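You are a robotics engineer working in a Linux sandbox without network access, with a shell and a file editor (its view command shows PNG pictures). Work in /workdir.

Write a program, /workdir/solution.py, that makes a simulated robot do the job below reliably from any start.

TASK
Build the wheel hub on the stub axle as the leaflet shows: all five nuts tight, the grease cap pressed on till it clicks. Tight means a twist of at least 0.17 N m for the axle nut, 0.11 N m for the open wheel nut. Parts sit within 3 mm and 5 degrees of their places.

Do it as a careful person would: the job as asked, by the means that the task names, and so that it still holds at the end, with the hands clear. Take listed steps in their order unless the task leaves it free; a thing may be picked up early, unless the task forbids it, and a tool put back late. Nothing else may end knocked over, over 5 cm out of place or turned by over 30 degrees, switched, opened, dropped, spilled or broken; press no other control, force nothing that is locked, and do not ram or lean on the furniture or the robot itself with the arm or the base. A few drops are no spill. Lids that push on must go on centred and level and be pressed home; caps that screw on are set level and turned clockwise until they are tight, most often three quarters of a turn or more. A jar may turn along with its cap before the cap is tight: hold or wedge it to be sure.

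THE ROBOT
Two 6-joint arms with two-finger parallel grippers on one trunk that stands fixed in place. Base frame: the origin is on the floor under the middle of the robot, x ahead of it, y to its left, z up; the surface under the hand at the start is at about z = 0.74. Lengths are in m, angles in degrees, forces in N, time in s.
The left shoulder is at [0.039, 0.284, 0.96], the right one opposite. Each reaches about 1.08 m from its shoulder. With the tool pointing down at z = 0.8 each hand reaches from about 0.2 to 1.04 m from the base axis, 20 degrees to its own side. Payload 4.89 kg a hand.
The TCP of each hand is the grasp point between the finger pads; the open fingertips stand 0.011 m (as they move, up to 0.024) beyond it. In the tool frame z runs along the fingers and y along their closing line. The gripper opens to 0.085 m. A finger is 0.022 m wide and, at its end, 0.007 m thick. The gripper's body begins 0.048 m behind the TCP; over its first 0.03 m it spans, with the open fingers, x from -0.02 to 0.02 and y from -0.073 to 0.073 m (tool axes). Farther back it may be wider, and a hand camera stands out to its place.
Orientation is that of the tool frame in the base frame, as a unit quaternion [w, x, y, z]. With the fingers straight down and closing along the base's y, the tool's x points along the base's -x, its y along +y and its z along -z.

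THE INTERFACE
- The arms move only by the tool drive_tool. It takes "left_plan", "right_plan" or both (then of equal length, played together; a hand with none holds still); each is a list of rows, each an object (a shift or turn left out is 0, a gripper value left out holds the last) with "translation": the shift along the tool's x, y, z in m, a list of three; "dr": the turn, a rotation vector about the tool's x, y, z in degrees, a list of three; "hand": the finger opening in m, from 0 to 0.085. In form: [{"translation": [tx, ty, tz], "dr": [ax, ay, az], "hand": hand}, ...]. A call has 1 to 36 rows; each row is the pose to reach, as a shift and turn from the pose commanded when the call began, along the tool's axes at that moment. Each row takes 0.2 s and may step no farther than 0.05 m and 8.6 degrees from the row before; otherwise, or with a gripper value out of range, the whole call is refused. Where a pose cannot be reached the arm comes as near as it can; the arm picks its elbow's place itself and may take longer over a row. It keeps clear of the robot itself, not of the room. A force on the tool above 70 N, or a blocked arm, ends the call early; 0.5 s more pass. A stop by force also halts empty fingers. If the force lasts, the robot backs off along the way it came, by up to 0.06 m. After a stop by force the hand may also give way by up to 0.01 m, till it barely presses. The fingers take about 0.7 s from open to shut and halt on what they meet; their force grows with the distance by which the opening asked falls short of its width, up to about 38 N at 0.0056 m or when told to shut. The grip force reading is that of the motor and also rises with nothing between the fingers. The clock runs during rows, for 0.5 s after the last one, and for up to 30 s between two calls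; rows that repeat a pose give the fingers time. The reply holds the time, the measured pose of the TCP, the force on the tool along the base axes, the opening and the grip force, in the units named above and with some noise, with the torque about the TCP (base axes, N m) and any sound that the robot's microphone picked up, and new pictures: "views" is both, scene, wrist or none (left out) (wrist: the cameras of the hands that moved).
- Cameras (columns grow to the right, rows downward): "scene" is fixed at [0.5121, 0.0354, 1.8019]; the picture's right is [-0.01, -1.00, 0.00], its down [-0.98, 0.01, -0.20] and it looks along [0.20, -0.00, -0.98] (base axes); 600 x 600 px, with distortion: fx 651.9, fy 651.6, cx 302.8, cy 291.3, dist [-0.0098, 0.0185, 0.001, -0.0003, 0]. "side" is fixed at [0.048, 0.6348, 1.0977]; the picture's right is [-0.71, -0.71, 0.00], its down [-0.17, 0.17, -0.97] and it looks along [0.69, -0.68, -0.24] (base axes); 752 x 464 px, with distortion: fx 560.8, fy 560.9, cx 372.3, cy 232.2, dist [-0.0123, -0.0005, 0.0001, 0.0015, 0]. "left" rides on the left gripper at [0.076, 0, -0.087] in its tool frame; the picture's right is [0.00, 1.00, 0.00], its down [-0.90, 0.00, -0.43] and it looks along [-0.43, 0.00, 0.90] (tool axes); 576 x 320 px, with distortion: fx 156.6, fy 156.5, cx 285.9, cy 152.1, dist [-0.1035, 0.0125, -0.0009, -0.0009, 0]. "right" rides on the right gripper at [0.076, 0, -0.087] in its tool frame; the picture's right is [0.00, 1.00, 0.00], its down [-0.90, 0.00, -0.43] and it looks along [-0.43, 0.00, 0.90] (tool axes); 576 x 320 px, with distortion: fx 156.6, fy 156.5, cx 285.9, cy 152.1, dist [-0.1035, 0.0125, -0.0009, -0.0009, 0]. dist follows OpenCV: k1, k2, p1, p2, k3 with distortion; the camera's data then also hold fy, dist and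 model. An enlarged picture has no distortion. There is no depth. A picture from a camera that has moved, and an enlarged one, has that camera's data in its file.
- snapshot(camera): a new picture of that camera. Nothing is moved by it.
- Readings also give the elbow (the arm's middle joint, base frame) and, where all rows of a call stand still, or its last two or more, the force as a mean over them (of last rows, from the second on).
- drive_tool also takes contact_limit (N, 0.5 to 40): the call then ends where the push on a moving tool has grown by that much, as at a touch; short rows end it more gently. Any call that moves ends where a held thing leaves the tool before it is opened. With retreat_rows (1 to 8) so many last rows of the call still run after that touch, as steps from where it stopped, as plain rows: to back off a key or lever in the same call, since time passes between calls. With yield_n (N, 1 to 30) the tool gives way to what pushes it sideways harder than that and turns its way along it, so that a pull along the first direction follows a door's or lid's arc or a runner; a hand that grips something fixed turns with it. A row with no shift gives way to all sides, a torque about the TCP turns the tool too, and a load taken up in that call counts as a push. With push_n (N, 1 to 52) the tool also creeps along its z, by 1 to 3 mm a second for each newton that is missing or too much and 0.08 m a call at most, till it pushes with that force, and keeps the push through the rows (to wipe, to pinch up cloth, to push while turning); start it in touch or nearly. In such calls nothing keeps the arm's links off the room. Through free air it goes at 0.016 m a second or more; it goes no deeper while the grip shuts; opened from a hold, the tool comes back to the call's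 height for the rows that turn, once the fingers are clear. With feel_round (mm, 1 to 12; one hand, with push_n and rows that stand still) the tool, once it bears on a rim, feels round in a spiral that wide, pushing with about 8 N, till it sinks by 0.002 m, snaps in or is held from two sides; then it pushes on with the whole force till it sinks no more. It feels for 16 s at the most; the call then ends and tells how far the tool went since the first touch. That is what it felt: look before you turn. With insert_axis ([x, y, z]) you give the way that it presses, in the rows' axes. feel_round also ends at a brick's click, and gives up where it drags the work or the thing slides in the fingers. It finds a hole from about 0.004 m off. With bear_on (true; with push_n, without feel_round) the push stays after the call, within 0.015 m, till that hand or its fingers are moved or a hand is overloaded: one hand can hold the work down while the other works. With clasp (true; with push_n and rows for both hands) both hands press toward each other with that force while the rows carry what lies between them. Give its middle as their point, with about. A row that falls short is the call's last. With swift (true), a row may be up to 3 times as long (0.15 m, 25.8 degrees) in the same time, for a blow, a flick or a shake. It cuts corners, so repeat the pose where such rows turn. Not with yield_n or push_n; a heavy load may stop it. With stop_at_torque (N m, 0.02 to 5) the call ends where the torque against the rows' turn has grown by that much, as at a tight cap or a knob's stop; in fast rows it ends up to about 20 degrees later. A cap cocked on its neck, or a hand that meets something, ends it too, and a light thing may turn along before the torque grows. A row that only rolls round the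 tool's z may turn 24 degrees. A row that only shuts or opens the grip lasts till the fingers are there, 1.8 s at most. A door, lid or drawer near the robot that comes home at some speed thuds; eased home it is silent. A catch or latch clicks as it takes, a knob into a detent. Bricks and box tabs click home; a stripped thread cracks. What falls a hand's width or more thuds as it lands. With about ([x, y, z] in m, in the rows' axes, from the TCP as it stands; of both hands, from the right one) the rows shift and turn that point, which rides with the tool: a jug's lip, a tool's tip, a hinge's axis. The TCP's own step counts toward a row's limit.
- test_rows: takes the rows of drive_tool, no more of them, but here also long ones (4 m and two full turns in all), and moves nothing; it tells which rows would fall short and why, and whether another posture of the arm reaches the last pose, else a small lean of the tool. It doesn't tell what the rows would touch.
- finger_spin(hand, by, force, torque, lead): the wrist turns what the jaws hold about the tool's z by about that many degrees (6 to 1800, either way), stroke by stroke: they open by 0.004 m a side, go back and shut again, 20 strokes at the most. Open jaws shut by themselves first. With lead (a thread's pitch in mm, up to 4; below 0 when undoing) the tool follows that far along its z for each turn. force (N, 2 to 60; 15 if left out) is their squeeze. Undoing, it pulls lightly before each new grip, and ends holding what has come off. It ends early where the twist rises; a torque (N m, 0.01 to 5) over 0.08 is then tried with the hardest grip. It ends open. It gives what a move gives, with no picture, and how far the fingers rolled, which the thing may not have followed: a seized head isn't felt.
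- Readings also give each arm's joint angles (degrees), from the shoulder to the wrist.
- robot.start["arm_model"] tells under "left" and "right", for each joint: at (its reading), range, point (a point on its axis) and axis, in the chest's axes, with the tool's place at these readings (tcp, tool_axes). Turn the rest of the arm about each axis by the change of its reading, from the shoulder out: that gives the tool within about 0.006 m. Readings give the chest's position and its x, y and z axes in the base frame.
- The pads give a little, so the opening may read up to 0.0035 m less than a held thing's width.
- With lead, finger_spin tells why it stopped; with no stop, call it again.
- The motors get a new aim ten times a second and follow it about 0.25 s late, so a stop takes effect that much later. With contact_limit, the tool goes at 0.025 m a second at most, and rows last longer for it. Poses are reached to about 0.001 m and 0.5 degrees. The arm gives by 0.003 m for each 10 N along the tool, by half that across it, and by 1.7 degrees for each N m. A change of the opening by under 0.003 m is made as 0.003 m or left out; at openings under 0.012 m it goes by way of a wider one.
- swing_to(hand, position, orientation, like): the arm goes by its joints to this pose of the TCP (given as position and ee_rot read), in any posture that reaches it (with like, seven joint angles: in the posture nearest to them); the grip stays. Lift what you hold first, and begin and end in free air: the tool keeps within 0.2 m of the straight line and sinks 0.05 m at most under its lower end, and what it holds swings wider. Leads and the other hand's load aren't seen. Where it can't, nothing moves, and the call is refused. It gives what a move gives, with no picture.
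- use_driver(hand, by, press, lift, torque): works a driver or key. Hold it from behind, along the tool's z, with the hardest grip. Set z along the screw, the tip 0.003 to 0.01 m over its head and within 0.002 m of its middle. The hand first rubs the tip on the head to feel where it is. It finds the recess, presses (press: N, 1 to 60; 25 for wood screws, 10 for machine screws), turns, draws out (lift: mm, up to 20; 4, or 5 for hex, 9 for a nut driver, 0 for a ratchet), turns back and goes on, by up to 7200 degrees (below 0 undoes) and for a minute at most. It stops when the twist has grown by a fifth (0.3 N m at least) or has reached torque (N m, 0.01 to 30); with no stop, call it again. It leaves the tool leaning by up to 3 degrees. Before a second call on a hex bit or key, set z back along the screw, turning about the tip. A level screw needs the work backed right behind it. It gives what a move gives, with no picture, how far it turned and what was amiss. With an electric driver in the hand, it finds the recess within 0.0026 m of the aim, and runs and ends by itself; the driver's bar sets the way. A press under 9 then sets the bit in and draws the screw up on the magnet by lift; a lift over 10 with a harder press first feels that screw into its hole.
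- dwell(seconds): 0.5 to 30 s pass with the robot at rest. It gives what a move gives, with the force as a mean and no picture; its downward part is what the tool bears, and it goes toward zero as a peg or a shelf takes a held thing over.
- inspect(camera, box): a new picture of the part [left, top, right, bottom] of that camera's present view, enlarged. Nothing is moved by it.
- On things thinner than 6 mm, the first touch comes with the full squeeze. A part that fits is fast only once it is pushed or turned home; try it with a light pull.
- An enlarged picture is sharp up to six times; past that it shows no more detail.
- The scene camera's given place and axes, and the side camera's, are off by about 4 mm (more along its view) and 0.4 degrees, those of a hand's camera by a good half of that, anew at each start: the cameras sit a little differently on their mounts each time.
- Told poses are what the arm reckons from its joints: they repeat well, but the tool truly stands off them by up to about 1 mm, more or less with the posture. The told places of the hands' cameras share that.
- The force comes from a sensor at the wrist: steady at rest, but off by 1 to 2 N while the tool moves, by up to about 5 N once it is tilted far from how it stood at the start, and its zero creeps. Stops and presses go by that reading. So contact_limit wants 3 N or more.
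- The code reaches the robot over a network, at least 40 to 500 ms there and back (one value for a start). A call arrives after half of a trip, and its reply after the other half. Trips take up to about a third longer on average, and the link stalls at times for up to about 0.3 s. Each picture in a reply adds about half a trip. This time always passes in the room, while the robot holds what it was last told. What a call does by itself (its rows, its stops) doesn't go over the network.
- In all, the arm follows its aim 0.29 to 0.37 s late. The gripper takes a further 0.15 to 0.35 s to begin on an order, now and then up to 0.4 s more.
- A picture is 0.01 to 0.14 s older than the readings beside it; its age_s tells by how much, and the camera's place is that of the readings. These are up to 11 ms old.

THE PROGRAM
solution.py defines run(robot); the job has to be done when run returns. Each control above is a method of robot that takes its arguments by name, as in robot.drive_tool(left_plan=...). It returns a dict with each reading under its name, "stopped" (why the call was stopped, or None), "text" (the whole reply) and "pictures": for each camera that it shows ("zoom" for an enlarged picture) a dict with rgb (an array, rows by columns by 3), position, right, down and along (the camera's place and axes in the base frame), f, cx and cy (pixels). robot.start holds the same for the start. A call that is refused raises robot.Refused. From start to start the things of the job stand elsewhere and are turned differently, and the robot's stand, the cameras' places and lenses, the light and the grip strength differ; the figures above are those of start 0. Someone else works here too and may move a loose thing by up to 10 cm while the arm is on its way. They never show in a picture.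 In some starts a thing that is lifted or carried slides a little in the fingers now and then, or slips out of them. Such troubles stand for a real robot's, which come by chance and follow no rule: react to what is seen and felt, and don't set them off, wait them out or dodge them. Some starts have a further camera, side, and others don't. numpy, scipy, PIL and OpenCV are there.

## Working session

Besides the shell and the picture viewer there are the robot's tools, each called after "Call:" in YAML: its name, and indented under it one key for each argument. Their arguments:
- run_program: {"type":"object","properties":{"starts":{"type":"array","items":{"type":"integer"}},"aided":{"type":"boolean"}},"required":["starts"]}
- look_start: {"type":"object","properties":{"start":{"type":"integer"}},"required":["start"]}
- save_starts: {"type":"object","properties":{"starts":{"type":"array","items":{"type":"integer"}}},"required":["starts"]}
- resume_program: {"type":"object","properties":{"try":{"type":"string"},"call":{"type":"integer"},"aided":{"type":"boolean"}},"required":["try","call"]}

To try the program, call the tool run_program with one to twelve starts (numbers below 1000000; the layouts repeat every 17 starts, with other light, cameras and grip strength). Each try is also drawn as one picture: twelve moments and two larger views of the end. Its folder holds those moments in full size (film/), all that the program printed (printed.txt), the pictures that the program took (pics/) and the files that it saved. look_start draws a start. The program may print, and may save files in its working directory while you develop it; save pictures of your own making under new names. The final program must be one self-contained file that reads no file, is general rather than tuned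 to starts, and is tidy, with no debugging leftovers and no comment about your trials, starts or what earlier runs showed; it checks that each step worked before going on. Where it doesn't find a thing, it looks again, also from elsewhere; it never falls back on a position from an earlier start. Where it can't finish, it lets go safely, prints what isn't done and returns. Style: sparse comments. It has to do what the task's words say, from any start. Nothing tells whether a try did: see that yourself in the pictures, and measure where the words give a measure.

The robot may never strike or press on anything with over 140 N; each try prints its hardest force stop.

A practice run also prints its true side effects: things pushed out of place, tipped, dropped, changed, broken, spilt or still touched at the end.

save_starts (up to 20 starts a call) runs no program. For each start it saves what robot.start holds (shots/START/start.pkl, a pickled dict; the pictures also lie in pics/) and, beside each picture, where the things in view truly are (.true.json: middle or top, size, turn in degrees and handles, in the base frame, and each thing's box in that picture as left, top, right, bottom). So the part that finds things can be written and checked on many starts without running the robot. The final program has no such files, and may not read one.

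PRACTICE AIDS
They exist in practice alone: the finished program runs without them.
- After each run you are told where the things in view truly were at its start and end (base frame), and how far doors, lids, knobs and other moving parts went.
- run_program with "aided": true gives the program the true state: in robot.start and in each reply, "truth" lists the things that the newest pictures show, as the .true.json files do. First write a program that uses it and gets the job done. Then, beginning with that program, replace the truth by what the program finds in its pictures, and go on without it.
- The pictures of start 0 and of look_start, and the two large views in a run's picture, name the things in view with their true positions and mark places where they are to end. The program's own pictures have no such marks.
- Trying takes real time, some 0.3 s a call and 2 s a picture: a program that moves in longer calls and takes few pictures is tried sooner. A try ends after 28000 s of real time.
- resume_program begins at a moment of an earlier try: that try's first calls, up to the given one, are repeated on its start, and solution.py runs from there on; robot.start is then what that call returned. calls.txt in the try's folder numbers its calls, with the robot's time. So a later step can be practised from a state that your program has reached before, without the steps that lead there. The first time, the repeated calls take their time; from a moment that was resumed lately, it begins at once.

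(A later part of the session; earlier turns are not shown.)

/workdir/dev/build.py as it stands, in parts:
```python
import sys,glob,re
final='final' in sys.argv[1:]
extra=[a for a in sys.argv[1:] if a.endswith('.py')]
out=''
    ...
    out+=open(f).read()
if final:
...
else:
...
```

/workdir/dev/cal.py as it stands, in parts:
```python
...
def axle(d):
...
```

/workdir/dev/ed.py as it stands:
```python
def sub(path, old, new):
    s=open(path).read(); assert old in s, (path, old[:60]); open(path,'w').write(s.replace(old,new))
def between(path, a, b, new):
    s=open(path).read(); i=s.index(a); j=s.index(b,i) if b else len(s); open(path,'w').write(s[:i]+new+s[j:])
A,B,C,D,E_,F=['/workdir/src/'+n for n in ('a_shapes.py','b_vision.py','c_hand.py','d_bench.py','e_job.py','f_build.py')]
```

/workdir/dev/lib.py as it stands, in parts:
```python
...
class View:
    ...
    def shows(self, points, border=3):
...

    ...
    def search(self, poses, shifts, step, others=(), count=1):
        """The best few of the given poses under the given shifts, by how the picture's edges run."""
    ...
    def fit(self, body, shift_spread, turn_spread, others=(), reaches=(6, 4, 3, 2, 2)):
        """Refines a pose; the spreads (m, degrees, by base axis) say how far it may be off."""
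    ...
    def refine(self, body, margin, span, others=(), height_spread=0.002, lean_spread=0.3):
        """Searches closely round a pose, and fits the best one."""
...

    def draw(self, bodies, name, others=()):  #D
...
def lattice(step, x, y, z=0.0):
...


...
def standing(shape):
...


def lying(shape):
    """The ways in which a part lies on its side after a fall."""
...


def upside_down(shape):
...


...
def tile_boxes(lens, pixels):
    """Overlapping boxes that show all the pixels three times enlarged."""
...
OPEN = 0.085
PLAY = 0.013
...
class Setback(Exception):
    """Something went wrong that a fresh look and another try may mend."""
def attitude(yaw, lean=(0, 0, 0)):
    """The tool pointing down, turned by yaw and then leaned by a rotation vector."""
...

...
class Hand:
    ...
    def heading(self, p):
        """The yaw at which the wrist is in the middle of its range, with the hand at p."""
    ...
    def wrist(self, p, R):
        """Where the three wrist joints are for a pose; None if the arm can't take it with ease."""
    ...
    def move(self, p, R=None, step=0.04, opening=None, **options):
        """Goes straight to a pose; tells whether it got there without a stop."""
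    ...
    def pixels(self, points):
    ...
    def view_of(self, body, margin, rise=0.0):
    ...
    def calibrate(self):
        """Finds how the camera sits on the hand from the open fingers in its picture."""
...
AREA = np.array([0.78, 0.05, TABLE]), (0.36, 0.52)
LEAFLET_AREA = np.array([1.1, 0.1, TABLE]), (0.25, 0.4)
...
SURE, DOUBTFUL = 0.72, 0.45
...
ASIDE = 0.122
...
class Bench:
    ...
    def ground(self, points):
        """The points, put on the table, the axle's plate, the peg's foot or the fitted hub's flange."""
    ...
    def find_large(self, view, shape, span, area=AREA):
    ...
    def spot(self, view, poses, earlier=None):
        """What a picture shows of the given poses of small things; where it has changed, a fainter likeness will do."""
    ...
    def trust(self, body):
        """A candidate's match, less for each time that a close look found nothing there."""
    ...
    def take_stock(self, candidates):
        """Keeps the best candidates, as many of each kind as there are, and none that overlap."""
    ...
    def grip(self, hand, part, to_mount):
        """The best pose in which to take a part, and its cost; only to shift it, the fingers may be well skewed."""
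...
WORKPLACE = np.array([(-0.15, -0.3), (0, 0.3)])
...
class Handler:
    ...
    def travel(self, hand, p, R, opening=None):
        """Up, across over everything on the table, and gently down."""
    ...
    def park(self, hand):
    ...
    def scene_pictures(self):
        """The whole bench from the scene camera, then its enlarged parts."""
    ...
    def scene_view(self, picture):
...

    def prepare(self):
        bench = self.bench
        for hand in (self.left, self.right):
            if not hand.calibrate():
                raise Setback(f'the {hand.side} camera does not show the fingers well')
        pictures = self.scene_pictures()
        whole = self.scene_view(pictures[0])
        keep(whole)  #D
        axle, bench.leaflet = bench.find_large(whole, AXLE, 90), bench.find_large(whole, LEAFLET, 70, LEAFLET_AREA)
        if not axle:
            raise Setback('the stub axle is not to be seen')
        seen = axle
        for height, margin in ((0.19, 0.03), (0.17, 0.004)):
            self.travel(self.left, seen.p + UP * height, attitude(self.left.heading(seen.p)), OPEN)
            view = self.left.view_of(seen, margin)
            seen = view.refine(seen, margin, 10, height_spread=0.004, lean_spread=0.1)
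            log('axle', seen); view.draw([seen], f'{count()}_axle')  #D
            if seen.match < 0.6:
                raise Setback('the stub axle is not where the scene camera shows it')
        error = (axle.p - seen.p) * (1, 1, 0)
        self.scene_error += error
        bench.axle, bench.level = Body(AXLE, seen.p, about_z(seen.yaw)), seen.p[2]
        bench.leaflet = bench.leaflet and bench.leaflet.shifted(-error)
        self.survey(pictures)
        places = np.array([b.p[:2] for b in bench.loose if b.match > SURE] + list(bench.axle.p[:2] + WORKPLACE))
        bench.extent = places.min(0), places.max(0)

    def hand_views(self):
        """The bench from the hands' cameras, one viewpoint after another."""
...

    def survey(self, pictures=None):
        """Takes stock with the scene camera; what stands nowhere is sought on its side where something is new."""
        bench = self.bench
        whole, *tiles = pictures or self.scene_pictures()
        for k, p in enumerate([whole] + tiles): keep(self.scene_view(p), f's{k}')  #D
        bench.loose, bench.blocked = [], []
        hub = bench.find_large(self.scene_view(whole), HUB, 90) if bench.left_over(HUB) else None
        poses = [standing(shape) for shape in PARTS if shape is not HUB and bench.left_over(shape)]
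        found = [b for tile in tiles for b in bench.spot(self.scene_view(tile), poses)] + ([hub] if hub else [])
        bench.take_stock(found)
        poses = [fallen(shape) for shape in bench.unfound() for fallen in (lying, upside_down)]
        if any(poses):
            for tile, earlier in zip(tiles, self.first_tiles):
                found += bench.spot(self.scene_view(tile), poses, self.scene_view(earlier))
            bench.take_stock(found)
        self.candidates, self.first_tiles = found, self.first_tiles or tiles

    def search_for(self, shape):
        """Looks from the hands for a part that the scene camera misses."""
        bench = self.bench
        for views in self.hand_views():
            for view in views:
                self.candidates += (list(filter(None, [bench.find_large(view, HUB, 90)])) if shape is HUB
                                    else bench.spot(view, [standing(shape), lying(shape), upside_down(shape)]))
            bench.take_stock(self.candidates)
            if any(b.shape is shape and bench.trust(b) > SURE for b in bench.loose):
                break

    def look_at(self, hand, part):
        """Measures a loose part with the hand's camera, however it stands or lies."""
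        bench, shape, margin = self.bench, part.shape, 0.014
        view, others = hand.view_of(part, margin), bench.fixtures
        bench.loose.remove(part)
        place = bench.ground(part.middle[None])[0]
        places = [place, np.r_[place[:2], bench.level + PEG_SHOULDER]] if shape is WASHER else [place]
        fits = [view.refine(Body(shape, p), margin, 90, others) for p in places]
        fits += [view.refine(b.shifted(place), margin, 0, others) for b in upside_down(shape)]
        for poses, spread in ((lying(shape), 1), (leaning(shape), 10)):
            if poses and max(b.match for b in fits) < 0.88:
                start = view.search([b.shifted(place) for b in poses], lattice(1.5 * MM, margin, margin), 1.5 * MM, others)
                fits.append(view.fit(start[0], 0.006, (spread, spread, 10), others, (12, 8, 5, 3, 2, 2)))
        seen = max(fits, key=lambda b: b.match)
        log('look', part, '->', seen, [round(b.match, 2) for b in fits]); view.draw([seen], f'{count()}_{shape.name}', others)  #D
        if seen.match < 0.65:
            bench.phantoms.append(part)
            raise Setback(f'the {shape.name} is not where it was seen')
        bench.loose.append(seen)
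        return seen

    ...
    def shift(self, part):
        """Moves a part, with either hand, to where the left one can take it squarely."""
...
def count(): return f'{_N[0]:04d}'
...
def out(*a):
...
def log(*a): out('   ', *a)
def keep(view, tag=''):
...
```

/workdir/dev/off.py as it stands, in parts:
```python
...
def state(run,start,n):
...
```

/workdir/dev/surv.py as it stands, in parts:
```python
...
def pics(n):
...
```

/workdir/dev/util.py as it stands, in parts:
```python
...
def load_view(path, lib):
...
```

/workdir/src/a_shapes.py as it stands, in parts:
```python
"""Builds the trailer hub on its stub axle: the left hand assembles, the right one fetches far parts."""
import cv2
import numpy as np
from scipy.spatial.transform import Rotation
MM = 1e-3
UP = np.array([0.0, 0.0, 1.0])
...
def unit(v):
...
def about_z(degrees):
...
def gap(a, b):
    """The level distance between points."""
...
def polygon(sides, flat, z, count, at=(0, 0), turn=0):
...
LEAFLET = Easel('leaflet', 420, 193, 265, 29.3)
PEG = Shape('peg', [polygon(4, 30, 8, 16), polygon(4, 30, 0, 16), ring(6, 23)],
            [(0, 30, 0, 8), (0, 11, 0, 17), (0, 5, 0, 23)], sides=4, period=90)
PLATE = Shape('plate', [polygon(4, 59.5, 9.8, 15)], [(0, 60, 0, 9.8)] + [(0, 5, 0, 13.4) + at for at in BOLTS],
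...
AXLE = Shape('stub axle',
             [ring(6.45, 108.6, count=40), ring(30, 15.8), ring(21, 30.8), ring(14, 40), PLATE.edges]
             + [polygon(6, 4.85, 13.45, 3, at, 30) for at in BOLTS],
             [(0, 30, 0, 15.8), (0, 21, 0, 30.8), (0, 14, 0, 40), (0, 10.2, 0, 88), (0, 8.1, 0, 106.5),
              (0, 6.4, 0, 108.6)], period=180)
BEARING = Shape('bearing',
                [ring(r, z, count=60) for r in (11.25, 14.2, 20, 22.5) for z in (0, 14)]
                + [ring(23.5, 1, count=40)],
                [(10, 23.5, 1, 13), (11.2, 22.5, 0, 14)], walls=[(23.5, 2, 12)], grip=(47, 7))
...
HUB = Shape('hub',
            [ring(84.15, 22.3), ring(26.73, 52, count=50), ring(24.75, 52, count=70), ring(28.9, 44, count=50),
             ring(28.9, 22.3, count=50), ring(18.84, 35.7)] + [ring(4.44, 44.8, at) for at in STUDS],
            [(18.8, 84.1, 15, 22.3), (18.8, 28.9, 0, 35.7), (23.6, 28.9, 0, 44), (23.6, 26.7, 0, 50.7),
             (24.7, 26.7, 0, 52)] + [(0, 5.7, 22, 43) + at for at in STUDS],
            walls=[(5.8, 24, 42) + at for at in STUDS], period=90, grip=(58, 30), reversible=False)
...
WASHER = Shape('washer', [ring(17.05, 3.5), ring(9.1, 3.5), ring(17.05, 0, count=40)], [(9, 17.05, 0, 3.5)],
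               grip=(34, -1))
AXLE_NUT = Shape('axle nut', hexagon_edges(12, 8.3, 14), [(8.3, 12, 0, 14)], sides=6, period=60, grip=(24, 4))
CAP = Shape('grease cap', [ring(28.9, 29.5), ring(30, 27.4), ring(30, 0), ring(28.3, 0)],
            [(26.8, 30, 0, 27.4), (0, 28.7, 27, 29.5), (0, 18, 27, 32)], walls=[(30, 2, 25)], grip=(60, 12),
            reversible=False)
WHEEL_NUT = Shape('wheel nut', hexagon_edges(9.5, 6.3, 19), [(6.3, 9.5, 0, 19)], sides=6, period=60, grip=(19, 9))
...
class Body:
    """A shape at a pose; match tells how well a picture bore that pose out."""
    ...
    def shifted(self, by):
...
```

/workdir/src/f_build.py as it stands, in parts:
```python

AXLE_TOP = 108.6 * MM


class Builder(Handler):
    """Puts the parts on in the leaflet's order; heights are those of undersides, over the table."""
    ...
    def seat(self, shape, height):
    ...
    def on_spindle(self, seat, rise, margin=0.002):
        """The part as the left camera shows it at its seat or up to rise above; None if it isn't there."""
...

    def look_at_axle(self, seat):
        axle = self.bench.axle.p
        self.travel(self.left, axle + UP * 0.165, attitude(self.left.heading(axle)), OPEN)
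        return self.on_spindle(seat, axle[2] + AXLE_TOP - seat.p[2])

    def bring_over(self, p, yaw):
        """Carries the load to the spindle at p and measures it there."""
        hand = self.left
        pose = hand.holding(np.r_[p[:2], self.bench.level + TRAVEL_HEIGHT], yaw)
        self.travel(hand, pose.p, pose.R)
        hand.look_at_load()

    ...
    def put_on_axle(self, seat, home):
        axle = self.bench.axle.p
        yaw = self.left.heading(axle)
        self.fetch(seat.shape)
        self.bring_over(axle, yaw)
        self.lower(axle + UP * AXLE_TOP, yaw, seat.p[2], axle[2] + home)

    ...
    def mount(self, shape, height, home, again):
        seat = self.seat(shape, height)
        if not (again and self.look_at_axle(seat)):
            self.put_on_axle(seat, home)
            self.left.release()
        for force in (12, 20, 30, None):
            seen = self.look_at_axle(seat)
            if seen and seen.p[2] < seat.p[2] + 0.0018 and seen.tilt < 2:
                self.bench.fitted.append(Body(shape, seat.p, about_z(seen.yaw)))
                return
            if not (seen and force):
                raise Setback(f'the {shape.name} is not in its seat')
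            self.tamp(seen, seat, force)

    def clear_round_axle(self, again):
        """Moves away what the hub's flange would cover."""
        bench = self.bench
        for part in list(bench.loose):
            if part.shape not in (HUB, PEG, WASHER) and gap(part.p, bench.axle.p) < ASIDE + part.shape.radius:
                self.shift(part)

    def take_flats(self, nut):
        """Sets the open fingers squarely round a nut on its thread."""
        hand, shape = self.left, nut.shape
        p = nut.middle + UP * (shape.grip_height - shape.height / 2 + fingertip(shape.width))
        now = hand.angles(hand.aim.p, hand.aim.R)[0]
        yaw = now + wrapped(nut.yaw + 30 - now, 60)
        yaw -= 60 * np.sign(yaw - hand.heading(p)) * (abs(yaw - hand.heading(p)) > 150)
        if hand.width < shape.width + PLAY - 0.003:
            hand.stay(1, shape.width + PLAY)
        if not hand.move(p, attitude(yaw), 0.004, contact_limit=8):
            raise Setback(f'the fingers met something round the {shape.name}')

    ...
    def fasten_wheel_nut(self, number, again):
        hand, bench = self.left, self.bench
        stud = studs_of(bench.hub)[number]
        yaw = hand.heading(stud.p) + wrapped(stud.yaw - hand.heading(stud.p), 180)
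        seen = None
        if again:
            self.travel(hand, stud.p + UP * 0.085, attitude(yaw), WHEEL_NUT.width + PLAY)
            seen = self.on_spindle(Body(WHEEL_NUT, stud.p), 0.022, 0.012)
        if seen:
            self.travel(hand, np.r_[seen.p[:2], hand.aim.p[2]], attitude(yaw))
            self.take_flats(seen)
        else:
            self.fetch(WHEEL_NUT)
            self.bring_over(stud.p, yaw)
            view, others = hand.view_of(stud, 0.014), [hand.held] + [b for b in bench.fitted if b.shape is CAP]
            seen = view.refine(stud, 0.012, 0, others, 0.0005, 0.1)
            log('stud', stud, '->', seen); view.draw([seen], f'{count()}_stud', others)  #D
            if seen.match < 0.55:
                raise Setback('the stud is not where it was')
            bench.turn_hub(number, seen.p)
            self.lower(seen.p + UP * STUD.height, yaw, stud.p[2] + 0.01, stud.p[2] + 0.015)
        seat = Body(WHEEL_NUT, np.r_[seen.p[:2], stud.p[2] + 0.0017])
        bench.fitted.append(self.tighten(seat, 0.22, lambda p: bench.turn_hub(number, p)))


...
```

```bash
cd /workdir; python3 - <<'EOF'
import sys; sys.path.insert(0,'/workdir/dev')
from off import *
for s in range(41,53):
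    fs=sorted(glob.glob(f'/workdir/runs/018_start{s}/view_*s0.pkl'))
    B=state(18,s,30).bench; out=[]
    w=load_view(fs[0],lib)
    for b in [B.axle,B.leaflet]+[b for b in B.loose if b.shape is HUB]:
        r=w.fit(w.refine(b,.006,6),.03,(.1,.1,5)); out.append(f'{b.shape.name} {(r.p[2]-B.level)*1000:.0f} {r.match:.2f}')
    wa=[b for b in B.loose if b.shape is WASHER][0]
    for f in sorted(glob.glob(fs[0][:-5]+'*.pkl'))[1:]:
        v=load_view(f,lib)
        if v.shows(wa.p[None],70)[0]:
            r=v.fit(v.refine(Body(PEG,np.r_[wa.p[:2],B.level]),.008,90),.03,(.1,.1,5)); out.append(f'peg {(r.p[2]-B.level)*1000:.0f} {r.match:.2f}'); break
    print(s,f'{w.eye[2]:.2f} {w.f:.0f}',out)
EOF
```

```text
41 1.82 595 ['stub axle -11 0.89', 'leaflet -4 1.00', 'hub -13 0.84', 'peg -10 1.00']
42 1.79 628 ['stub axle -8 0.92', 'leaflet 0 1.00', 'hub -4 0.83', 'peg -15 1.00']
43 1.83 605 ['stub axle -2 0.91', 'leaflet 8 0.94', 'hub 2 0.85', 'peg -7 1.00']
44 1.84 676 ['stub axle 8 0.90', 'leaflet 17 1.00', 'hub 11 0.86', 'peg -1 0.87']
45 1.85 676 ['stub axle 2 0.84', 'leaflet 14 1.00', 'hub 6 0.83', 'peg -0 0.97']
46 1.85 549 ['stub axle 2 0.92', 'leaflet 12 0.93', 'hub 5 0.82', 'peg -1 1.00']
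47 1.77 675 ['stub axle -7 0.82', 'leaflet 1 1.00', 'hub -0 0.85', 'peg -11 1.00']
48 1.81 742 ['stub axle -13 0.93', 'leaflet -4 1.00', 'hub -6 0.85', 'peg -19 0.87']
49 1.84 500 ['stub axle 1 0.93', 'leaflet 10 1.00', 'hub 1 0.82', 'peg -11 1.00']
50 1.83 611 ['stub axle -3 0.90', 'leaflet 8 1.00', 'hub 1 0.82', 'peg -8 1.00']
51 1.81 656 ['stub axle -3 0.89', 'leaflet 8 1.00', 'hub -4 0.79', 'peg -4 0.93']
52 1.79 607 ['stub axle -4 0.89', 'leaflet 3 0.97', 'hub -1 0.85', 'peg -9 1.00']
```

```bash
cd /workdir; cat > /tmp/e4.py <<'EOF'
import sys; sys.path.insert(0,'/workdir/dev')
from ed import *
sub(A,"polygon(4, 30, 8, 16), polygon(4, 30, 0, 16)","polygon(4, 29.8, 8, 16), polygon(4, 29.8, 0, 16)")
sub(A,"[(0, 30, 0, 8), (0, 11, 0, 17)","[(0, 29.8, 0, 8), (0, 11, 0, 17)")
sub(E_,"        axle, bench.leaflet = bench.find_large(whole, AXLE, 90), bench.find_large(whole, LEAFLET, 70, LEAFLET_AREA)\n","        axle = bench.find_large(whole, AXLE, 90)\n")
sub(E_,'''        error = (axle.p - seen.p) * (1, 1, 0)
        self.scene_error += error
''','''        self.scene_error += whole.fit(axle, 0.015, (0.1, 0.1, 5)).p - seen.p
''')
sub(E_,"        bench.leaflet = bench.leaflet and bench.leaflet.shifted(-error)\n","        bench.leaflet = bench.find_large(self.scene_view(pictures[0]), LEAFLET, 70, LEAFLET_AREA)\n")
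EOF
python3 /tmp/e4.py; python3 dev/build.py lib; cat > /tmp/t7.py <<'EOF'
import sys,re; sys.path.insert(0,'/workdir/dev')
from off import *
lib.keep=lambda *a:None
out=[]
lib.log=lambda *a: out.append(' '.join(map(str,a)))
exec(open('/workdir/dev/surv.py').read().split('lib.log=')[1].split('\n',1)[1].split('for a in')[0])
for s in map(int,sys.argv[1:]):
    fs=sorted(glob.glob(f'/workdir/runs/018_start{s}/view_*s0.pkl'))
    B=state(18,s,30); P=pics(fs[0][:-5]); old=B.scene_error.copy()
    for p in P: p['position']=p['position']+old
    B.scene_error=np.zeros(3); B.first_tiles=[]; b=B.bench; lf=b.leaflet
    whole=B.scene_view(P[0]); axle=b.find_large(whole,AXLE,90)
    B.scene_error+=whole.fit(axle,.015,(.1,.1,5)).p-b.axle.p
    b.leaflet=b.find_large(B.scene_view(P[0]),LEAFLET,70,LEAFLET_AREA)
    before={id(x):x for x in b.loose}.values()
    B.survey(P)
    T=[np.array(eval(m)) for m in re.findall(r'middle (\[[^\]]*\])',open('/tmp/truth%d.txt'%(s%17)).read())] if 0 else None
    L=[l for l in open(f'/workdir/runs/018_start{s}/log.txt') if ' look ' in l]
    seen=[np.array(re.search(r'-> <[a-z ]+\[([^\]]*)\]',l).group(1).split(),float)/1000 for l in L]
    e=lambda bs:np.round(sorted([min(gap(q,x.p) for q in seen)*1000 for x in bs if x.shape is not PEG])[:-1]).astype(int)
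    print(s,B.scene_error*1000,lf,b.leaflet,'\n   ',e(before),e(b.loose),[f'{x.shape.name[:4]}{x.match:.2f}' for x in b.loose if x.match<.85 or x.shape is PEG],flush=True)
EOF
python3 /tmp/t7.py 41 42 43 44 45 46 & python3 /tmp/t7.py 47 48 49 50 51 52 > /tmp/o2; wait; cat /tmp/o2
```

```text
41 [ 4.05 -7.85 -8.86] <leaflet [1051.8  126.   737.6] yaw -13.4 lean [-0.1 -0. ] m 1.00> <leaflet [1052.6  126.1  741.4] yaw -13.1 lean [0.1 0.1] m 1.00> 
    [0 0 1 1 1 1 1 2 3 4] [1 1 1 1 2 2 2 2 2 2] ['hub0.84', 'peg1.00', 'bear0.82', 'bear0.82']
42 [-0.62  5.46 -5.82] <leaflet [1158.3  232.4  740.3] yaw 6.7 lean [0.  0.1] m 1.00> <leaflet [1158.7  231.3  743.2] yaw 6.8 lean [0.1 0.1] m 1.00> 
    [0 0 1 1 1 1 1 1 1 2] [1 1 1 2 2 2 2 2 2 3] ['hub0.83', 'peg1.00', 'bear0.81']
43 [-1.83  9.47 -1.15] <leaflet [1079.1  160.9  744.5] yaw -4.8 lean [0.2 0. ] m 0.93> <leaflet [1079.   160.6  745. ] yaw -4.8 lean [0.2 0. ] m 0.93> 
    [1 1 1 1 1 2 2 2 3 3] [1 1 1 1 2 2 2 2 3 3] ['peg1.00', 'bear0.83']
44 [-1.11 -0.9   7.05] <leaflet [1067.7  264.1  737.8] yaw 0.0 lean [-0.  0.] m 0.98> <leaflet [1063.3  266.   743.6] yaw 0.2 lean [ 0.1 -0. ] m 1.00> 
    [1 2 2 3 3 4 4 5 5] [0 1 2 2 2 2 2 2 3 3] ['peg0.87', 'bear0.79', 'bear0.73']
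45 [3.16 3.44 2.26] <leaflet [1120.6  210.4  749.1] yaw 6.3 lean [0.1 0. ] m 1.00> <leaflet [1122.2  211.3  744.6] yaw 6.2 lean [ 0.1 -0. ] m 1.00> 
    [0 1 2 2 2 3 3 3 3 3] [0 1 2 2 2 2 2 2 3 3] ['hub0.83', 'peg0.89', 'bear0.82', 'bear0.78']
46 [ 1.82 -0.03  1.61] <leaflet [1133.1  244.   740.8] yaw -17.5 lean [0.  0.2] m 0.83> <leaflet [1129.4  240.9  744.3] yaw -17.1 lean [ 0.2 -0. ] m 0.88> 
    [0 1 2 2 2 2 2 2 3 3] [1 1 2 2 2 2 2 2 2 2] ['hub0.83', 'peg0.93', 'bear0.81']
47 [-0.45  0.17 -5.47] <leaflet [1037.    83.6  740.4] yaw -2.1 lean [ 0.1 -0. ] m 1.00> <leaflet [1036.8   82.5  743.3] yaw -2.0 lean [0.2 0. ] m 1.00> 
    [1 1 1 1 2 2 2 2 2 3] [2 2 2 2 3 3 3 3 3 3] ['peg1.00', 'bear0.81', 'bear0.73']
48 [  3.69   8.43 -11.59] <leaflet [1085.2   73.1  736.8] yaw 9.2 lean [ 0.1 -0.1] m 1.00> <leaflet [1084.1   71.2  744.5] yaw 9.4 lean [ 0.1 -0. ] m 1.00> 
    [1 1 1 2 2 2 2 3 3 4] [0 1 1 1 1 1 1 2 2 2] ['peg0.88', 'bear0.81', 'bear0.79']
49 [-1.43  1.89  1.01] <leaflet [1073.1  -49.   745.4] yaw 10.3 lean [-0.   0.1] m 1.00> <leaflet [1073.   -49.3  744.9] yaw 10.3 lean [-0.  0.] m 1.00> 
    [1 2 2 2 3 3 3 4 4 4] [1 2 2 2 2 2 3 3 3 4] ['hub0.83', 'peg1.00', 'axle0.80']
50 [ 4.15  5.88 -2.49] <leaflet [1152.4   35.4  744.3] yaw -2.1 lean [ 0.1 -0. ] m 1.00> <leaflet [1151.9   34.8  746.1] yaw -2.1 lean [0.1 0. ] m 1.00> 
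    [1 2 2 2 2 2 2 3 3 3] [2 2 2 2 2 3 3 3 3 4] ['hub0.81', 'peg0.98', 'bear0.76']
51 [ 5.16 -6.12 -2.11] <leaflet [1070.6   24.2  744.2] yaw 17.5 lean [-0.1 -0.1] m 1.00> <leaflet [1070.3   24.   745.9] yaw 17.5 lean [-0.1 -0. ] m 1.00> 
    [1 1 1 1 1 1 1 1 1 3] [1 1 1 1 1 1 1 1 1 2] ['hub0.80', 'peg0.88', 'bear0.85']
52 [ 0.19  4.88 -2.83] <leaflet [1165.2   56.6  742.5] yaw 17.7 lean [ 0. -0.] m 0.97> <leaflet [1164.5   56.4  744.2] yaw 17.6 lean [-0. -0.] m 0.96> 
    [0 1 1 1 1 1 2 2 2 2] [0 1 1 1 2 2 2 2 2 3] ['peg1.00', 'bear0.85']
```

```bash
cd /workdir; cat > dev/stats.py <<'EOF'
import sys,re,glob,collections,numpy as np
S=collections.defaultdict(list)
for run in sys.argv[1:]:
  for f in sorted(glob.glob(f'/workdir/runs/{int(run):03d}_start*/log.txt')):
    tag=f.split('/')[-2][1:].replace('_start',':')
    for l in open(f):
        w=l.split()
        if not w or l[0]=='[': continue
        if w[0]=='mount': S['mount'].append((float(w[-1]),tag))
        elif w[0] in('spindle','axle','load','stud','look'):
            m=re.findall(r'<([a-z ]+) \[.*?m ([\d.]+)>',l)[-1]; S[w[0]+' '+m[0]].append((float(m[1]),tag))
        elif w[0]=='lowered':
            S['lowest '+re.search(r'<([a-z ]+) \[',l).group(1)].append((float(w[-1]),tag))
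for k in sorted(S):
    v=sorted(S[k])
    if k.startswith('lowest'): print(f'{k:20s}',len(v),dict(collections.Counter(round(a) for a,_ in v)))
    else: print(f'{k:20s}',len(v),'med',v[len(v)//2][0],' '.join(f'{a:.2f}' for a,t in v[:12]))
EOF
python3 dev/stats.py 15 18
```

```text
axle stub axle       48 med 0.96 0.85 0.85 0.87 0.88 0.89 0.90 0.90 0.92 0.92 0.92 0.92 0.93
load axle nut        21 med 0.99 0.95 0.96 0.98 0.98 0.98 0.98 0.99 0.99 0.99 0.99 0.99 0.99
load bearing         45 med 0.97 0.94 0.94 0.95 0.95 0.95 0.95 0.95 0.96 0.96 0.96 0.96 0.96
load grease cap      32 med 0.84 0.69 0.69 0.71 0.71 0.71 0.71 0.71 0.71 0.74 0.74 0.79 0.79
load hub             21 med 0.87 0.82 0.82 0.83 0.83 0.84 0.85 0.85 0.86 0.86 0.86 0.87 0.87
load spacer          24 med 0.93 0.88 0.89 0.90 0.90 0.90 0.90 0.91 0.92 0.92 0.92 0.92 0.92
load washer          21 med 0.93 0.88 0.90 0.90 0.91 0.92 0.92 0.92 0.93 0.93 0.93 0.93 0.95
load wheel nut       77 med 1.0 0.88 0.90 0.93 0.94 0.94 0.94 0.94 0.95 0.95 0.95 0.95 0.95
look axle nut        32 med 0.99 0.09 0.93 0.94 0.94 0.95 0.96 0.96 0.96 0.97 0.97 0.97 0.98
look bearing         64 med 0.96 0.24 0.83 0.84 0.93 0.93 0.94 0.94 0.94 0.94 0.94 0.94 0.95
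look grease cap      46 med 0.88 0.19 0.75 0.77 0.77 0.78 0.78 0.79 0.81 0.82 0.83 0.83 0.83
look hub             402 med 0.94 0.74 0.76 0.76 0.76 0.76 0.77 0.77 0.77 0.77 0.77 0.77 0.77
look spacer          33 med 0.96 0.88 0.89 0.90 0.90 0.90 0.92 0.93 0.94 0.94 0.95 0.95 0.95
look washer          26 med 0.98 0.87 0.91 0.92 0.94 0.95 0.96 0.96 0.96 0.96 0.96 0.97 0.97
look wheel nut       139 med 0.95 0.11 0.82 0.82 0.83 0.85 0.85 0.89 0.91 0.91 0.91 0.91 0.91
lowest axle nut      21 {103: 14, 104: 7}
lowest bearing       46 {39: 1, 40: 22, 44: 1, 74: 1, 86: 18, 87: 3}
lowest grease cap    40 {86: 13, 87: 7, 109: 2, 110: 18}
lowest hub           21 {41: 21}
lowest spacer        24 {54: 17, 55: 7}
lowest washer        21 {92: 2, 93: 7, 94: 3, 95: 1, 96: 8}
lowest wheel nut     78 {72: 1, 73: 65, 74: 11, 84: 1}
mount                48 med 1.0 0.97 0.97 0.97 0.97 0.97 0.97 0.97 0.97 0.97 0.98 0.98 0.98
spindle axle nut     80 med 0.94 0.47 0.83 0.84 0.87 0.88 0.88 0.88 0.88 0.90 0.90 0.90 0.91
spindle bearing      58 med 0.92 0.28 0.29 0.41 0.44 0.50 0.87 0.88 0.88 0.88 0.88 0.88 0.88
spindle grease cap   26 med 0.94 0.21 0.23 0.24 0.24 0.24 0.24 0.92 0.93 0.93 0.94 0.94 0.94
spindle hub          41 med 0.83 0.24 0.26 0.27 0.27 0.27 0.27 0.28 0.28 0.28 0.29 0.29 0.29
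spindle spacer       30 med 0.95 0.32 0.39 0.49 0.90 0.91 0.91 0.91 0.92 0.92 0.93 0.93 0.94
spindle washer       44 med 0.84 0.70 0.70 0.71 0.71 0.72 0.72 0.72 0.73 0.73 0.74 0.75 0.75
spindle wheel nut    238 med 0.94 0.26 0.27 0.31 0.32 0.32 0.38 0.45 0.65 0.79 0.80 0.82 0.82
stud stud            77 med 0.97 0.88 0.88 0.89 0.89 0.90 0.91 0.91 0.91 0.91 0.92 0.92 0.93
```

```bash
cd /workdir; python3 dev/stats.py 18 | grep "spindle\|load grease\|look grease"; grep -B3 -A3 "spindle <wheel nut.* m 0.65" runs/01[58]*/log.txt | cut -c1-200;  grep -B3 -A6 "lowest 74\..$" runs/01[58]*/log.txt | grep -A6 -B3 "lowered <bearing" | cut -c1-220; grep -B8 -A6 "lowest 8[34]\..$" runs/01[58]*/log.txt | cut -c1-220
```

```text
load grease cap      14 med 0.85 0.79 0.79 0.80 0.80 0.81 0.84 0.85 0.85 0.86 0.86 0.87 0.88
look grease cap      23 med 0.89 0.77 0.84 0.85 0.86 0.86 0.86 0.87 0.88 0.88 0.89 0.89 0.89
spindle axle nut     46 med 0.94 0.83 0.84 0.88 0.90 0.90 0.91 0.91 0.92 0.92 0.92 0.93 0.93
spindle bearing      32 med 0.91 0.29 0.44 0.50 0.87 0.88 0.88 0.88 0.89 0.90 0.90 0.90 0.90
spindle grease cap   12 med 0.95 0.93 0.94 0.94 0.94 0.95 0.95 0.95 0.95 0.95 0.95 0.96 0.96
spindle hub          12 med 0.89 0.86 0.86 0.87 0.87 0.88 0.88 0.89 0.89 0.90 0.90 0.90 0.91
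spindle spacer       15 med 0.96 0.49 0.90 0.92 0.95 0.95 0.95 0.96 0.96 0.97 0.97 0.97 0.97
spindle washer       13 med 0.92 0.83 0.84 0.89 0.89 0.91 0.91 0.92 0.92 0.93 0.93 0.93 0.93
spindle wheel nut    150 med 0.94 0.26 0.27 0.32 0.32 0.38 0.45 0.65 0.79 0.80 0.82 0.84 0.85
runs/018_start50/log.txt-    spindle <wheel nut [822.4 170.2 804.6] yaw -12.3 lean [-0.1 -0. ] m 1.00> off [-0.65  0.42  1.05]
runs/018_start50/log.txt-[398] 1363.3 L drive_ n9  {'contact_limit': 8} [822.6 170.2 837.8] yaw -102.1 [-0.4  0.1] F [ 0.3  1.1 -0.8] T [-0.18  0.02 -0.02] w 29.3 g 0.0 
runs/018_start50/log.txt-[399] 1397.6 L finger   {'hand': 'left', 'by': 1800, 'lead': 1.5, 'torque': 0.17600000000000002} [822.8 170.3 836.2] yaw -32.0 [-0.5 -0.2] F [-0.4  1.4 -0.8] T [-0.1   0.01  0
runs/018_start50/log.txt:    spindle <wheel nut [823.5 170.  804. ] yaw -2.4 lean [-0.   0.1] m 0.65> off [ 1.1  -0.13  0.46]
runs/018_start50/log.txt-[401] 1399.6 L drive_ n2  {'contact_limit': 8} [823.8 170.7 837.1] yaw -32.5 [ 0. -0.] F [-0.2  1.1 -0.8] T [-0.16 -0.04  0.  ] w 29.3 g 0.1 
runs/018_start50/log.txt-[402] 1400.7 L drive_ n1   [823.8 170.7 837.1] yaw -32.5 [ 0. -0.] F [ 0.   0.9 -0.6] T [-0.15  0.   -0.01] w 29.3 g 0.1 
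runs/018_start50/log.txt-[403] 1401.7 L drive_ n1   [823.8 170.7 837.1] yaw -32.5 [ 0. -0.] F [ 0.   0.9 -0.6] T [-0.13  0.   -0.01] w 29.3 g 0.1 
runs/015_start39/log.txt-[283] 873.7 L drive_ n1   [595.1 -58.9 773.1] yaw -83.5 [ 0.  -0.2] F [-0.7 -0.2  0. ] T [ 0.04 -0.12 -0.03] w 18.8 g 20.5 
runs/015_start39/log.txt-[284] 876.6 L drive_ n10   [595.5 -58.8 897.2] yaw -83.5 [ 0.  -0.2] F [-0.7  0.  -1.5] T [ 0.02 -0.14 -0.02] w 18.8 g 20.5 
runs/015_start39/log.txt-[285] 879.3 L drive_ n9   [657.3 181.5 896.8] yaw -27.4 [0.1 0.1] F [-0.8 -0.6 -0.5] T [ 0.1  -0.14 -0.03] w 18.8 g 20.8 
runs/015_start39/log.txt-    load <wheel nut [-0.8 -0.  33.5] yaw 90.0 lean [ 0.2 -0. ] m 0.96> -> <wheel nut [-0.7  0.  33.1] yaw 90.0 lean [ 0.2 -0. ] m 1.00>
runs/015_start39/log.txt-    stud <stud [657.7 181.5 801. ] yaw 152.8 lean [0. 0.] m 0.00> -> <stud [659.2 182.9 801. ] yaw 151.5 lean [-0. -0.] m 0.98>
runs/015_start39/log.txt-[288] 883.0 L drive_ n8  {'contact_limit': 8} [659.  183.7 864.8] yaw -27.5 [0.1 0.1] F [-0.2 -0.1 -0.2] T [ 0.03 -0.06 -0.01] w 18.8 g 20.4 
runs/015_start39/log.txt-[289] 884.8 L drive_ n4  {'contact_limit': 8} [659.  183.6 861.2] yaw -27.1 [0.1 0.1] F [-0.9 -0.4 -0.2] T [ 0.08 -0.14 -0.02] w 18.8 g 20.7 
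runs/015_start39/log.txt-[290] 886.6 L drive_ n12  {'contact_limit': 6} [658.7 183.1 856.4] yaw -27.1 [0.2 0.2] F [-0.9  0.2 -0.8] T [ 0.01 -0.06 -0.03] w 18.8 g 20.7 stopped in row 5 (left hand): CONTACT
runs/015_start39/log.txt:    lowered <wheel nut [659.2 182.9 823.3] yaw 63.0 lean [0.  0.3] m 1.00> off [ 0.01 -0.03] lowest 84.5
runs/015_start39/log.txt-[291] 893.6 L drive_ n3  {'push_n': 10, 'feel_round': 3} [657.3 183.2 844.7] yaw -27.0 [-0.2 -0.4] F [-1.6  0.6  6.4] T [ 0.07 -0.05 -0.02] w 18.8 g 20.8 the left tool went since the first touch:
runs/015_start39/log.txt-[292] 895.1 L drive_ n4  {'contact_limit': 6} [657.3 183.2 844.6] yaw -27.1 [-0.2 -0.3] F [ 0.2 -0.6  0.2] T [ 0.13 -0.06 -0.01] w 18.8 g 20.7 stopped in row 4 (left hand): CONTACT
runs/015_start39/log.txt-    lowered <wheel nut [658.1 182.8 811.5] yaw 63.0 lean [-0.3 -0.2] m 1.00> off [-1.18 -0.08] lowest 72.7
runs/015_start39/log.txt-[293] 958.3 L finger   {'hand': 'left', 'by': 1800, 'lead': 1.5, 'torque': 0.17600000000000002} [657.1 183.1 841.4] yaw -157.0 [-0.7  0.3] F [-0.7 -0.1 -0.7] T [ 0.02 -0.1  -0.02] w 29.6 g 0.0 fi
runs/015_start39/log.txt-    spindle <wheel nut [657.2 183.  806.9] yaw -7.3 lean [0.1 0.1] m 0.97> off [-2.06  0.05  4.24]
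runs/015_start39/log.txt-[295] 960.2 L drive_ n2  {'contact_limit': 8} [657.3 183.2 840.6] yaw -157.0 [-0.1 -0. ] F [-0.9  0.2 -0.5] T [ 0.   -0.14 -0.02] w 29.6 g 0.0 
```

```bash
cd /workdir; cat dev/dm.py; python3 dev/dm.py 18:50:400 18:50:397; sed -n '/\[399\]/,/\[412\]/p' runs/018_start50/log.txt | cut -c1-260 | grep -v "drive_ n1 "
```

```text
import sys,glob; sys.path.insert(0,'/workdir/dev')
from util import *
# dm.py RUN:START:spec ...   spec = a-b | num | text
ims=[]
for arg in sys.argv[1:]:
    r,s,a=arg.split(':'); run=f'/workdir/runs/{int(r):03d}_start{s}'
    allf=sorted(glob.glob(f'{run}/dbg_*.jpg'))
    if a.replace('-','').isdigit():
        lo,hi=(list(map(int,a.split('-')))*2)[:2] if '-' not in a else map(int,a.split('-'))
        fs=[f for f in allf if lo<=int(f.split('dbg_')[1].split('_')[0])<=hi]
    else: fs=sorted(glob.glob(f'{run}/**/*{a}*g',recursive=True))
    ims+=[cv2.imread(f) for f in fs]
ims=[i if i.shape[0]<=320 else cv2.resize(i,None,fx=320/i.shape[0],fy=320/i.shape[0],interpolation=cv2.INTER_AREA) for i in ims]
montage(ims,min(3,len(ims)),'/tmp/a.png')
[399] 1397.6 L finger   {'hand': 'left', 'by': 1800, 'lead': 1.5, 'torque': 0.17600000000000002} [822.8 170.3 836.2] yaw -32.0 [-0.5 -0.2] F [-0.4  1.4 -0.8] T [-0.1   0.01  0.  ] w 29.3 g 0.1 fingers rolled: 265.0 | strokes: 4 | stopped: the twist at the wris
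    spindle <wheel nut [823.5 170.  804. ] yaw -2.4 lean [-0.   0.1] m 0.65> off [ 1.1  -0.13  0.46]
[401] 1399.6 L drive_ n2  {'contact_limit': 8} [823.8 170.7 837.1] yaw -32.5 [ 0. -0.] F [-0.2  1.1 -0.8] T [-0.16 -0.04  0.  ] w 29.3 g 0.1 
[407] 1407.3 L drive_ n2   [824.1 170.4 837.2] yaw -33.1 [ 0.1 -0.1] F [ 1.4  0.2 -1.1] T [-0.12  0.03  0.11] w 18.8 g 30.9 
[408] 1408.6 L drive_ n2   [824.6 170.2 837.1] yaw -34.2 [ 0.1 -0.1] F [ 3.8  1.1 -1. ] T [-0.1   0.05  0.19] w 18.8 g 30.7 
[409] 1409.9 L drive_ n2   [824.5 170.2 837.1] yaw -35.0 [-0.1 -0.2] F [ 3.3  1.  -1. ] T [-0.1   0.    0.26] w 19.1 g 30.9 
[410] 1411.1 L drive_ n2   [824.8 170.2 837.1] yaw -36.0 [-0.1 -0.3] F [ 4.4  1.3 -1.2] T [-0.17  0.04  0.31] w 19.1 g 31.0 
    twists [0.   0.12 0.2  0.27 0.32] rest -0.01
    ===== wheel nut 4
    grip <tool [981.5   7.4 768.7] yaw -162.7 lean [ 10.7 -34.4] m 0.00> room 14.7
[412] 1415.1 L drive_ n5   [823.4 170.3 888.7] yaw -36.4 [-0.2 -0.3] F [ 0.   1.  -1.2] T [-0.15 -0.01 -0.02] w 32.5 g 0.2 
```

View /tmp/a.png

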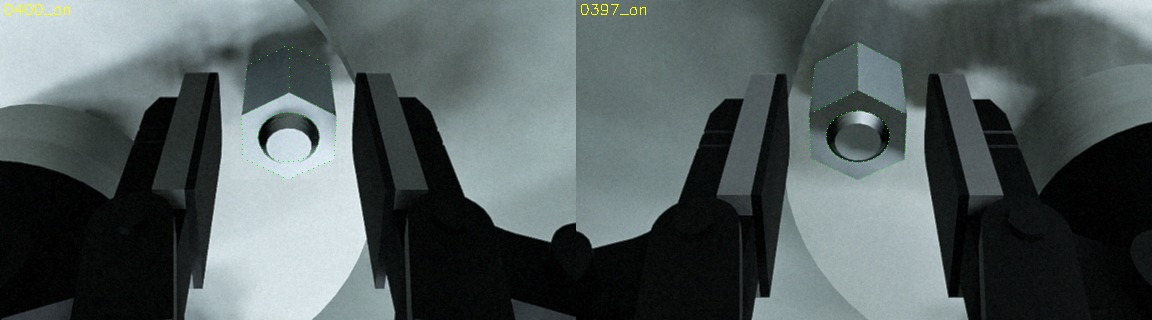

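```bash
cd /workdir; cat > /tmp/e5.py <<'EOF'
import sys; sys.path.insert(0,'/workdir/dev')
from ed import *
sub(A,'import cv2\nimport numpy','from itertools import chain\n\nimport cv2\nimport numpy')
between(E_,"    def prepare(self):","    def survey(",'''    def hand_views(self, middle):
        """The bench from the hands' cameras, one viewpoint after another."""
        for x, y in ((-0.05, -0.12), (-0.05, 0.16), (-0.1, -0.35), (0.1, 0)):
            p = middle + (x, y, 0.2)
            hand = self.left if self.left.wrist(p, attitude(self.left.heading(p))) is not None else self.right
            while hand.wrist(p, attitude(hand.heading(p))) is None:
                p -= 0.02 * unit(p - hand.base)
            self.travel(hand, p, attitude(hand.heading(p)), OPEN)
            region = lattice(0.02, 0.16, 0.16) + np.r_[p[:2], self.bench.level]
            yield from (hand.view(box=box) for box in tile_boxes(hand.lens, hand.pixels(region)))

    def find_axle(self, whole):
        """Finds the stub axle from the scene camera, or else from the hands, and measures it from close by."""
        views = chain([whole], self.hand_views(AREA[0]))
        axle = next(filter(None, (self.bench.find_large(view, AXLE, 90) for view in views)), None)
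        if not axle:
            raise Setback('the stub axle is not to be seen')
        for height, margin in ((0.19, 0.03), (0.17, 0.004)):
            self.travel(self.left, axle.p + UP * height, attitude(self.left.heading(axle.p)), OPEN)
            view = self.left.view_of(axle, margin)
            axle = view.refine(axle, margin, 10, height_spread=0.004, lean_spread=0.1)
            log('axle', axle); view.draw([axle], f'{count()}_axle')  #D
            if axle.match < 0.6:
                raise Setback('the stub axle is not where it was seen')
        return Body(AXLE, axle.p, about_z(axle.yaw))

    def prepare(self):
        """Calibrates the hands' cameras on the fingers and the scene camera on the axle, and takes stock."""
        bench = self.bench
        for hand in (self.left, self.right):
            if not hand.calibrate():
                self.park(hand)
                raise Setback(f'the {hand.side} camera does not show the fingers well')
        pictures = self.scene_pictures()
        whole = self.scene_view(pictures[0])
        keep(whole)  #D
        bench.leaflet = bench.find_large(whole, LEAFLET, 70, LEAFLET_AREA)
        bench.axle = self.find_axle(whole)
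        bench.level = bench.axle.p[2]
        shown = whole.fit(whole.refine(bench.axle, 0.03, 0), 0.015, (0.1, 0.1, 5))
        if shown.match > 0.6:
            self.scene_error += shown.p - bench.axle.p
        bench.leaflet = bench.leaflet and self.scene_view(pictures[0]).refine(bench.leaflet, 0.02, 0, height_spread=0.004)
        log('scene error', self.scene_error * 1000, shown, bench.leaflet)  #D
        self.survey(pictures)
        places = np.array([b.p[:2] for b in bench.loose if b.match > SURE] + list(bench.axle.p[:2] + WORKPLACE))
        bench.extent = places.min(0), places.max(0)

''')
between(E_,"        for views in self.hand_views():","    def look_at(",'''        for view in self.hand_views(bench.axle.p):
            self.candidates += (list(filter(None, [bench.find_large(view, HUB, 90)])) if shape is HUB
                                else bench.spot(view, [standing(shape), lying(shape), upside_down(shape)]))
            bench.take_stock(self.candidates)
            if any(b.shape is shape and bench.trust(b) > SURE for b in bench.loose):
                break

''')
between(F,"    def look_at_axle(","    def bring_over",'''    def look_over(self, spindle, seat, margin=0.002, opening=OPEN):
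        """Looks for a part anywhere on a spindle, from a second side if need be."""
        hand, tip = self.left, spindle.p + UP * spindle.shape.height
        for turn in (0, 60):
            self.travel(hand, tip + UP * 0.057, attitude(hand.heading(tip) + turn), opening)
            seen = self.on_spindle(seat, tip[2] - seat.p[2], margin)
            if seen:
                return seen
        return None

''')
s=open(F).read()
s=s.replace("self.look_at_axle(seat)","self.look_over(self.bench.axle, seat)").replace("\n\nAXLE_TOP = 108.6 * MM\n","").replace("UP * AXLE_TOP","UP * AXLE.height")
open(F,'w').write(s)
between(F,"        bench = self.bench\n        for part in list(bench.loose):","    def take_flats",'''        bench = self.bench
        for _ in range(5):
            self.survey()
            covered = [b for b in bench.loose if b.shape not in (HUB, PEG, WASHER) and bench.trust(b) > DOUBTFUL
                       and gap(b.middle, bench.axle.p) < ASIDE + b.shape.radius - 0.005]
            if not covered:
                return
            for part in covered:
                self.shift(part)
        raise Setback('there is no room round the axle')

''')
between(F,"        seen = None\n        if again:","            self.travel(hand, np.r_[seen.p[:2]",'''        seen = again and self.look_over(stud, Body(WHEEL_NUT, stud.p), 0.012, WHEEL_NUT.width + PLAY)
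        if seen:
''')
sub(F,"self.travel(hand, np.r_[seen.p[:2], hand.aim.p[2]], attitude(yaw))","hand.move(np.r_[seen.p[:2], hand.aim.p[2]])")
sub(F,"seen = self.look_over(self.bench.axle, seat) if again else None","seen = again and self.look_over(self.bench.axle, seat)")
EOF
python3 /tmp/e5.py; python3 dev/build.py lib; head -8 src/f_build.py; cat > /tmp/t8.py <<'EOF'
import sys; sys.path.insert(0,'/workdir/dev')
from off import *
B=state(18,43,300); b=B.bench; print(b.fitted); b.loose=[]
b.fitted=[x for x in b.fitted if x.shape is not WHEEL_NUT]
for sh in (WHEEL_NUT,AXLE_NUT,BEARING,CAP):
    for a in (0,90,180,270):
        r=[]
        for g in range(70,150,10):
            p=b.ground((b.axle.p+about_z(a)@[g*MM,0,0])[None])[0]; p[2]=b.level
            part=Body(sh,p); b.loose=[part]
            r.append('M' if b.grip(B.left,part,True)[0] else 's' if any(b.grip(h,part,False)[0] for h in (B.left,B.right)) else '-')
        print(sh.name,a,''.join(r),flush=True)
EOF
python3 /tmp/t8.py
```

```text
class Builder(Handler):
    """Puts the parts on in the leaflet's order; heights are those of undersides, over the table."""

    def attempt(self, step, *arguments):
        """Runs a step, and after a setback looks the bench over and runs it again."""
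        for tries in range(ATTEMPTS):
[<bearing [722.   99.5 779.3] yaw -0.4 lean [0. 0.] m 0.00>, <spacer [722.   99.5 793.3] yaw -0.0 lean [0. 0.] m 0.00>, <hub [722.   99.5 779.3] yaw 19.7 lean [0. 0.] m 0.00>, <bearing [722.   99.5 815.3] yaw -0.0 lean [0. 0.] m 0.00>, <washer [722.   99.5 829.3] yaw 0.0 lean [0. 0.] m 0.00>, <axle nut [721.5 100.  833.3] yaw 22.0 lean [-0.1 -0.3] m 0.94>, <grease cap [722.   99.5 823.3] yaw 0.0 lean [0. 0.] m 0.00>, <wheel nut [787.4 122.9 804. ] yaw -9.3 lean [ 0.1 -0.2] m 0.89>]
wheel nut 0 -----sMM
wheel nut 90 ---sMMMM
wheel nut 180 ----ssMM
wheel nut 270 ---sMMMM
axle nut 0 -----sMM
axle nut 90 ---sMMMM
axle nut 180 ----ssMM
axle nut 270 ---sMMMM
bearing 0 ---sMMMM
bearing 90 ---sMMMM
bearing 180 ---sMMMM
bearing 270 ---sMMMM
grease cap 0 ---sMMMM
grease cap 90 ---MMMMM
grease cap 180 ---MMMMM
grease cap 270 ---MMMMM
```

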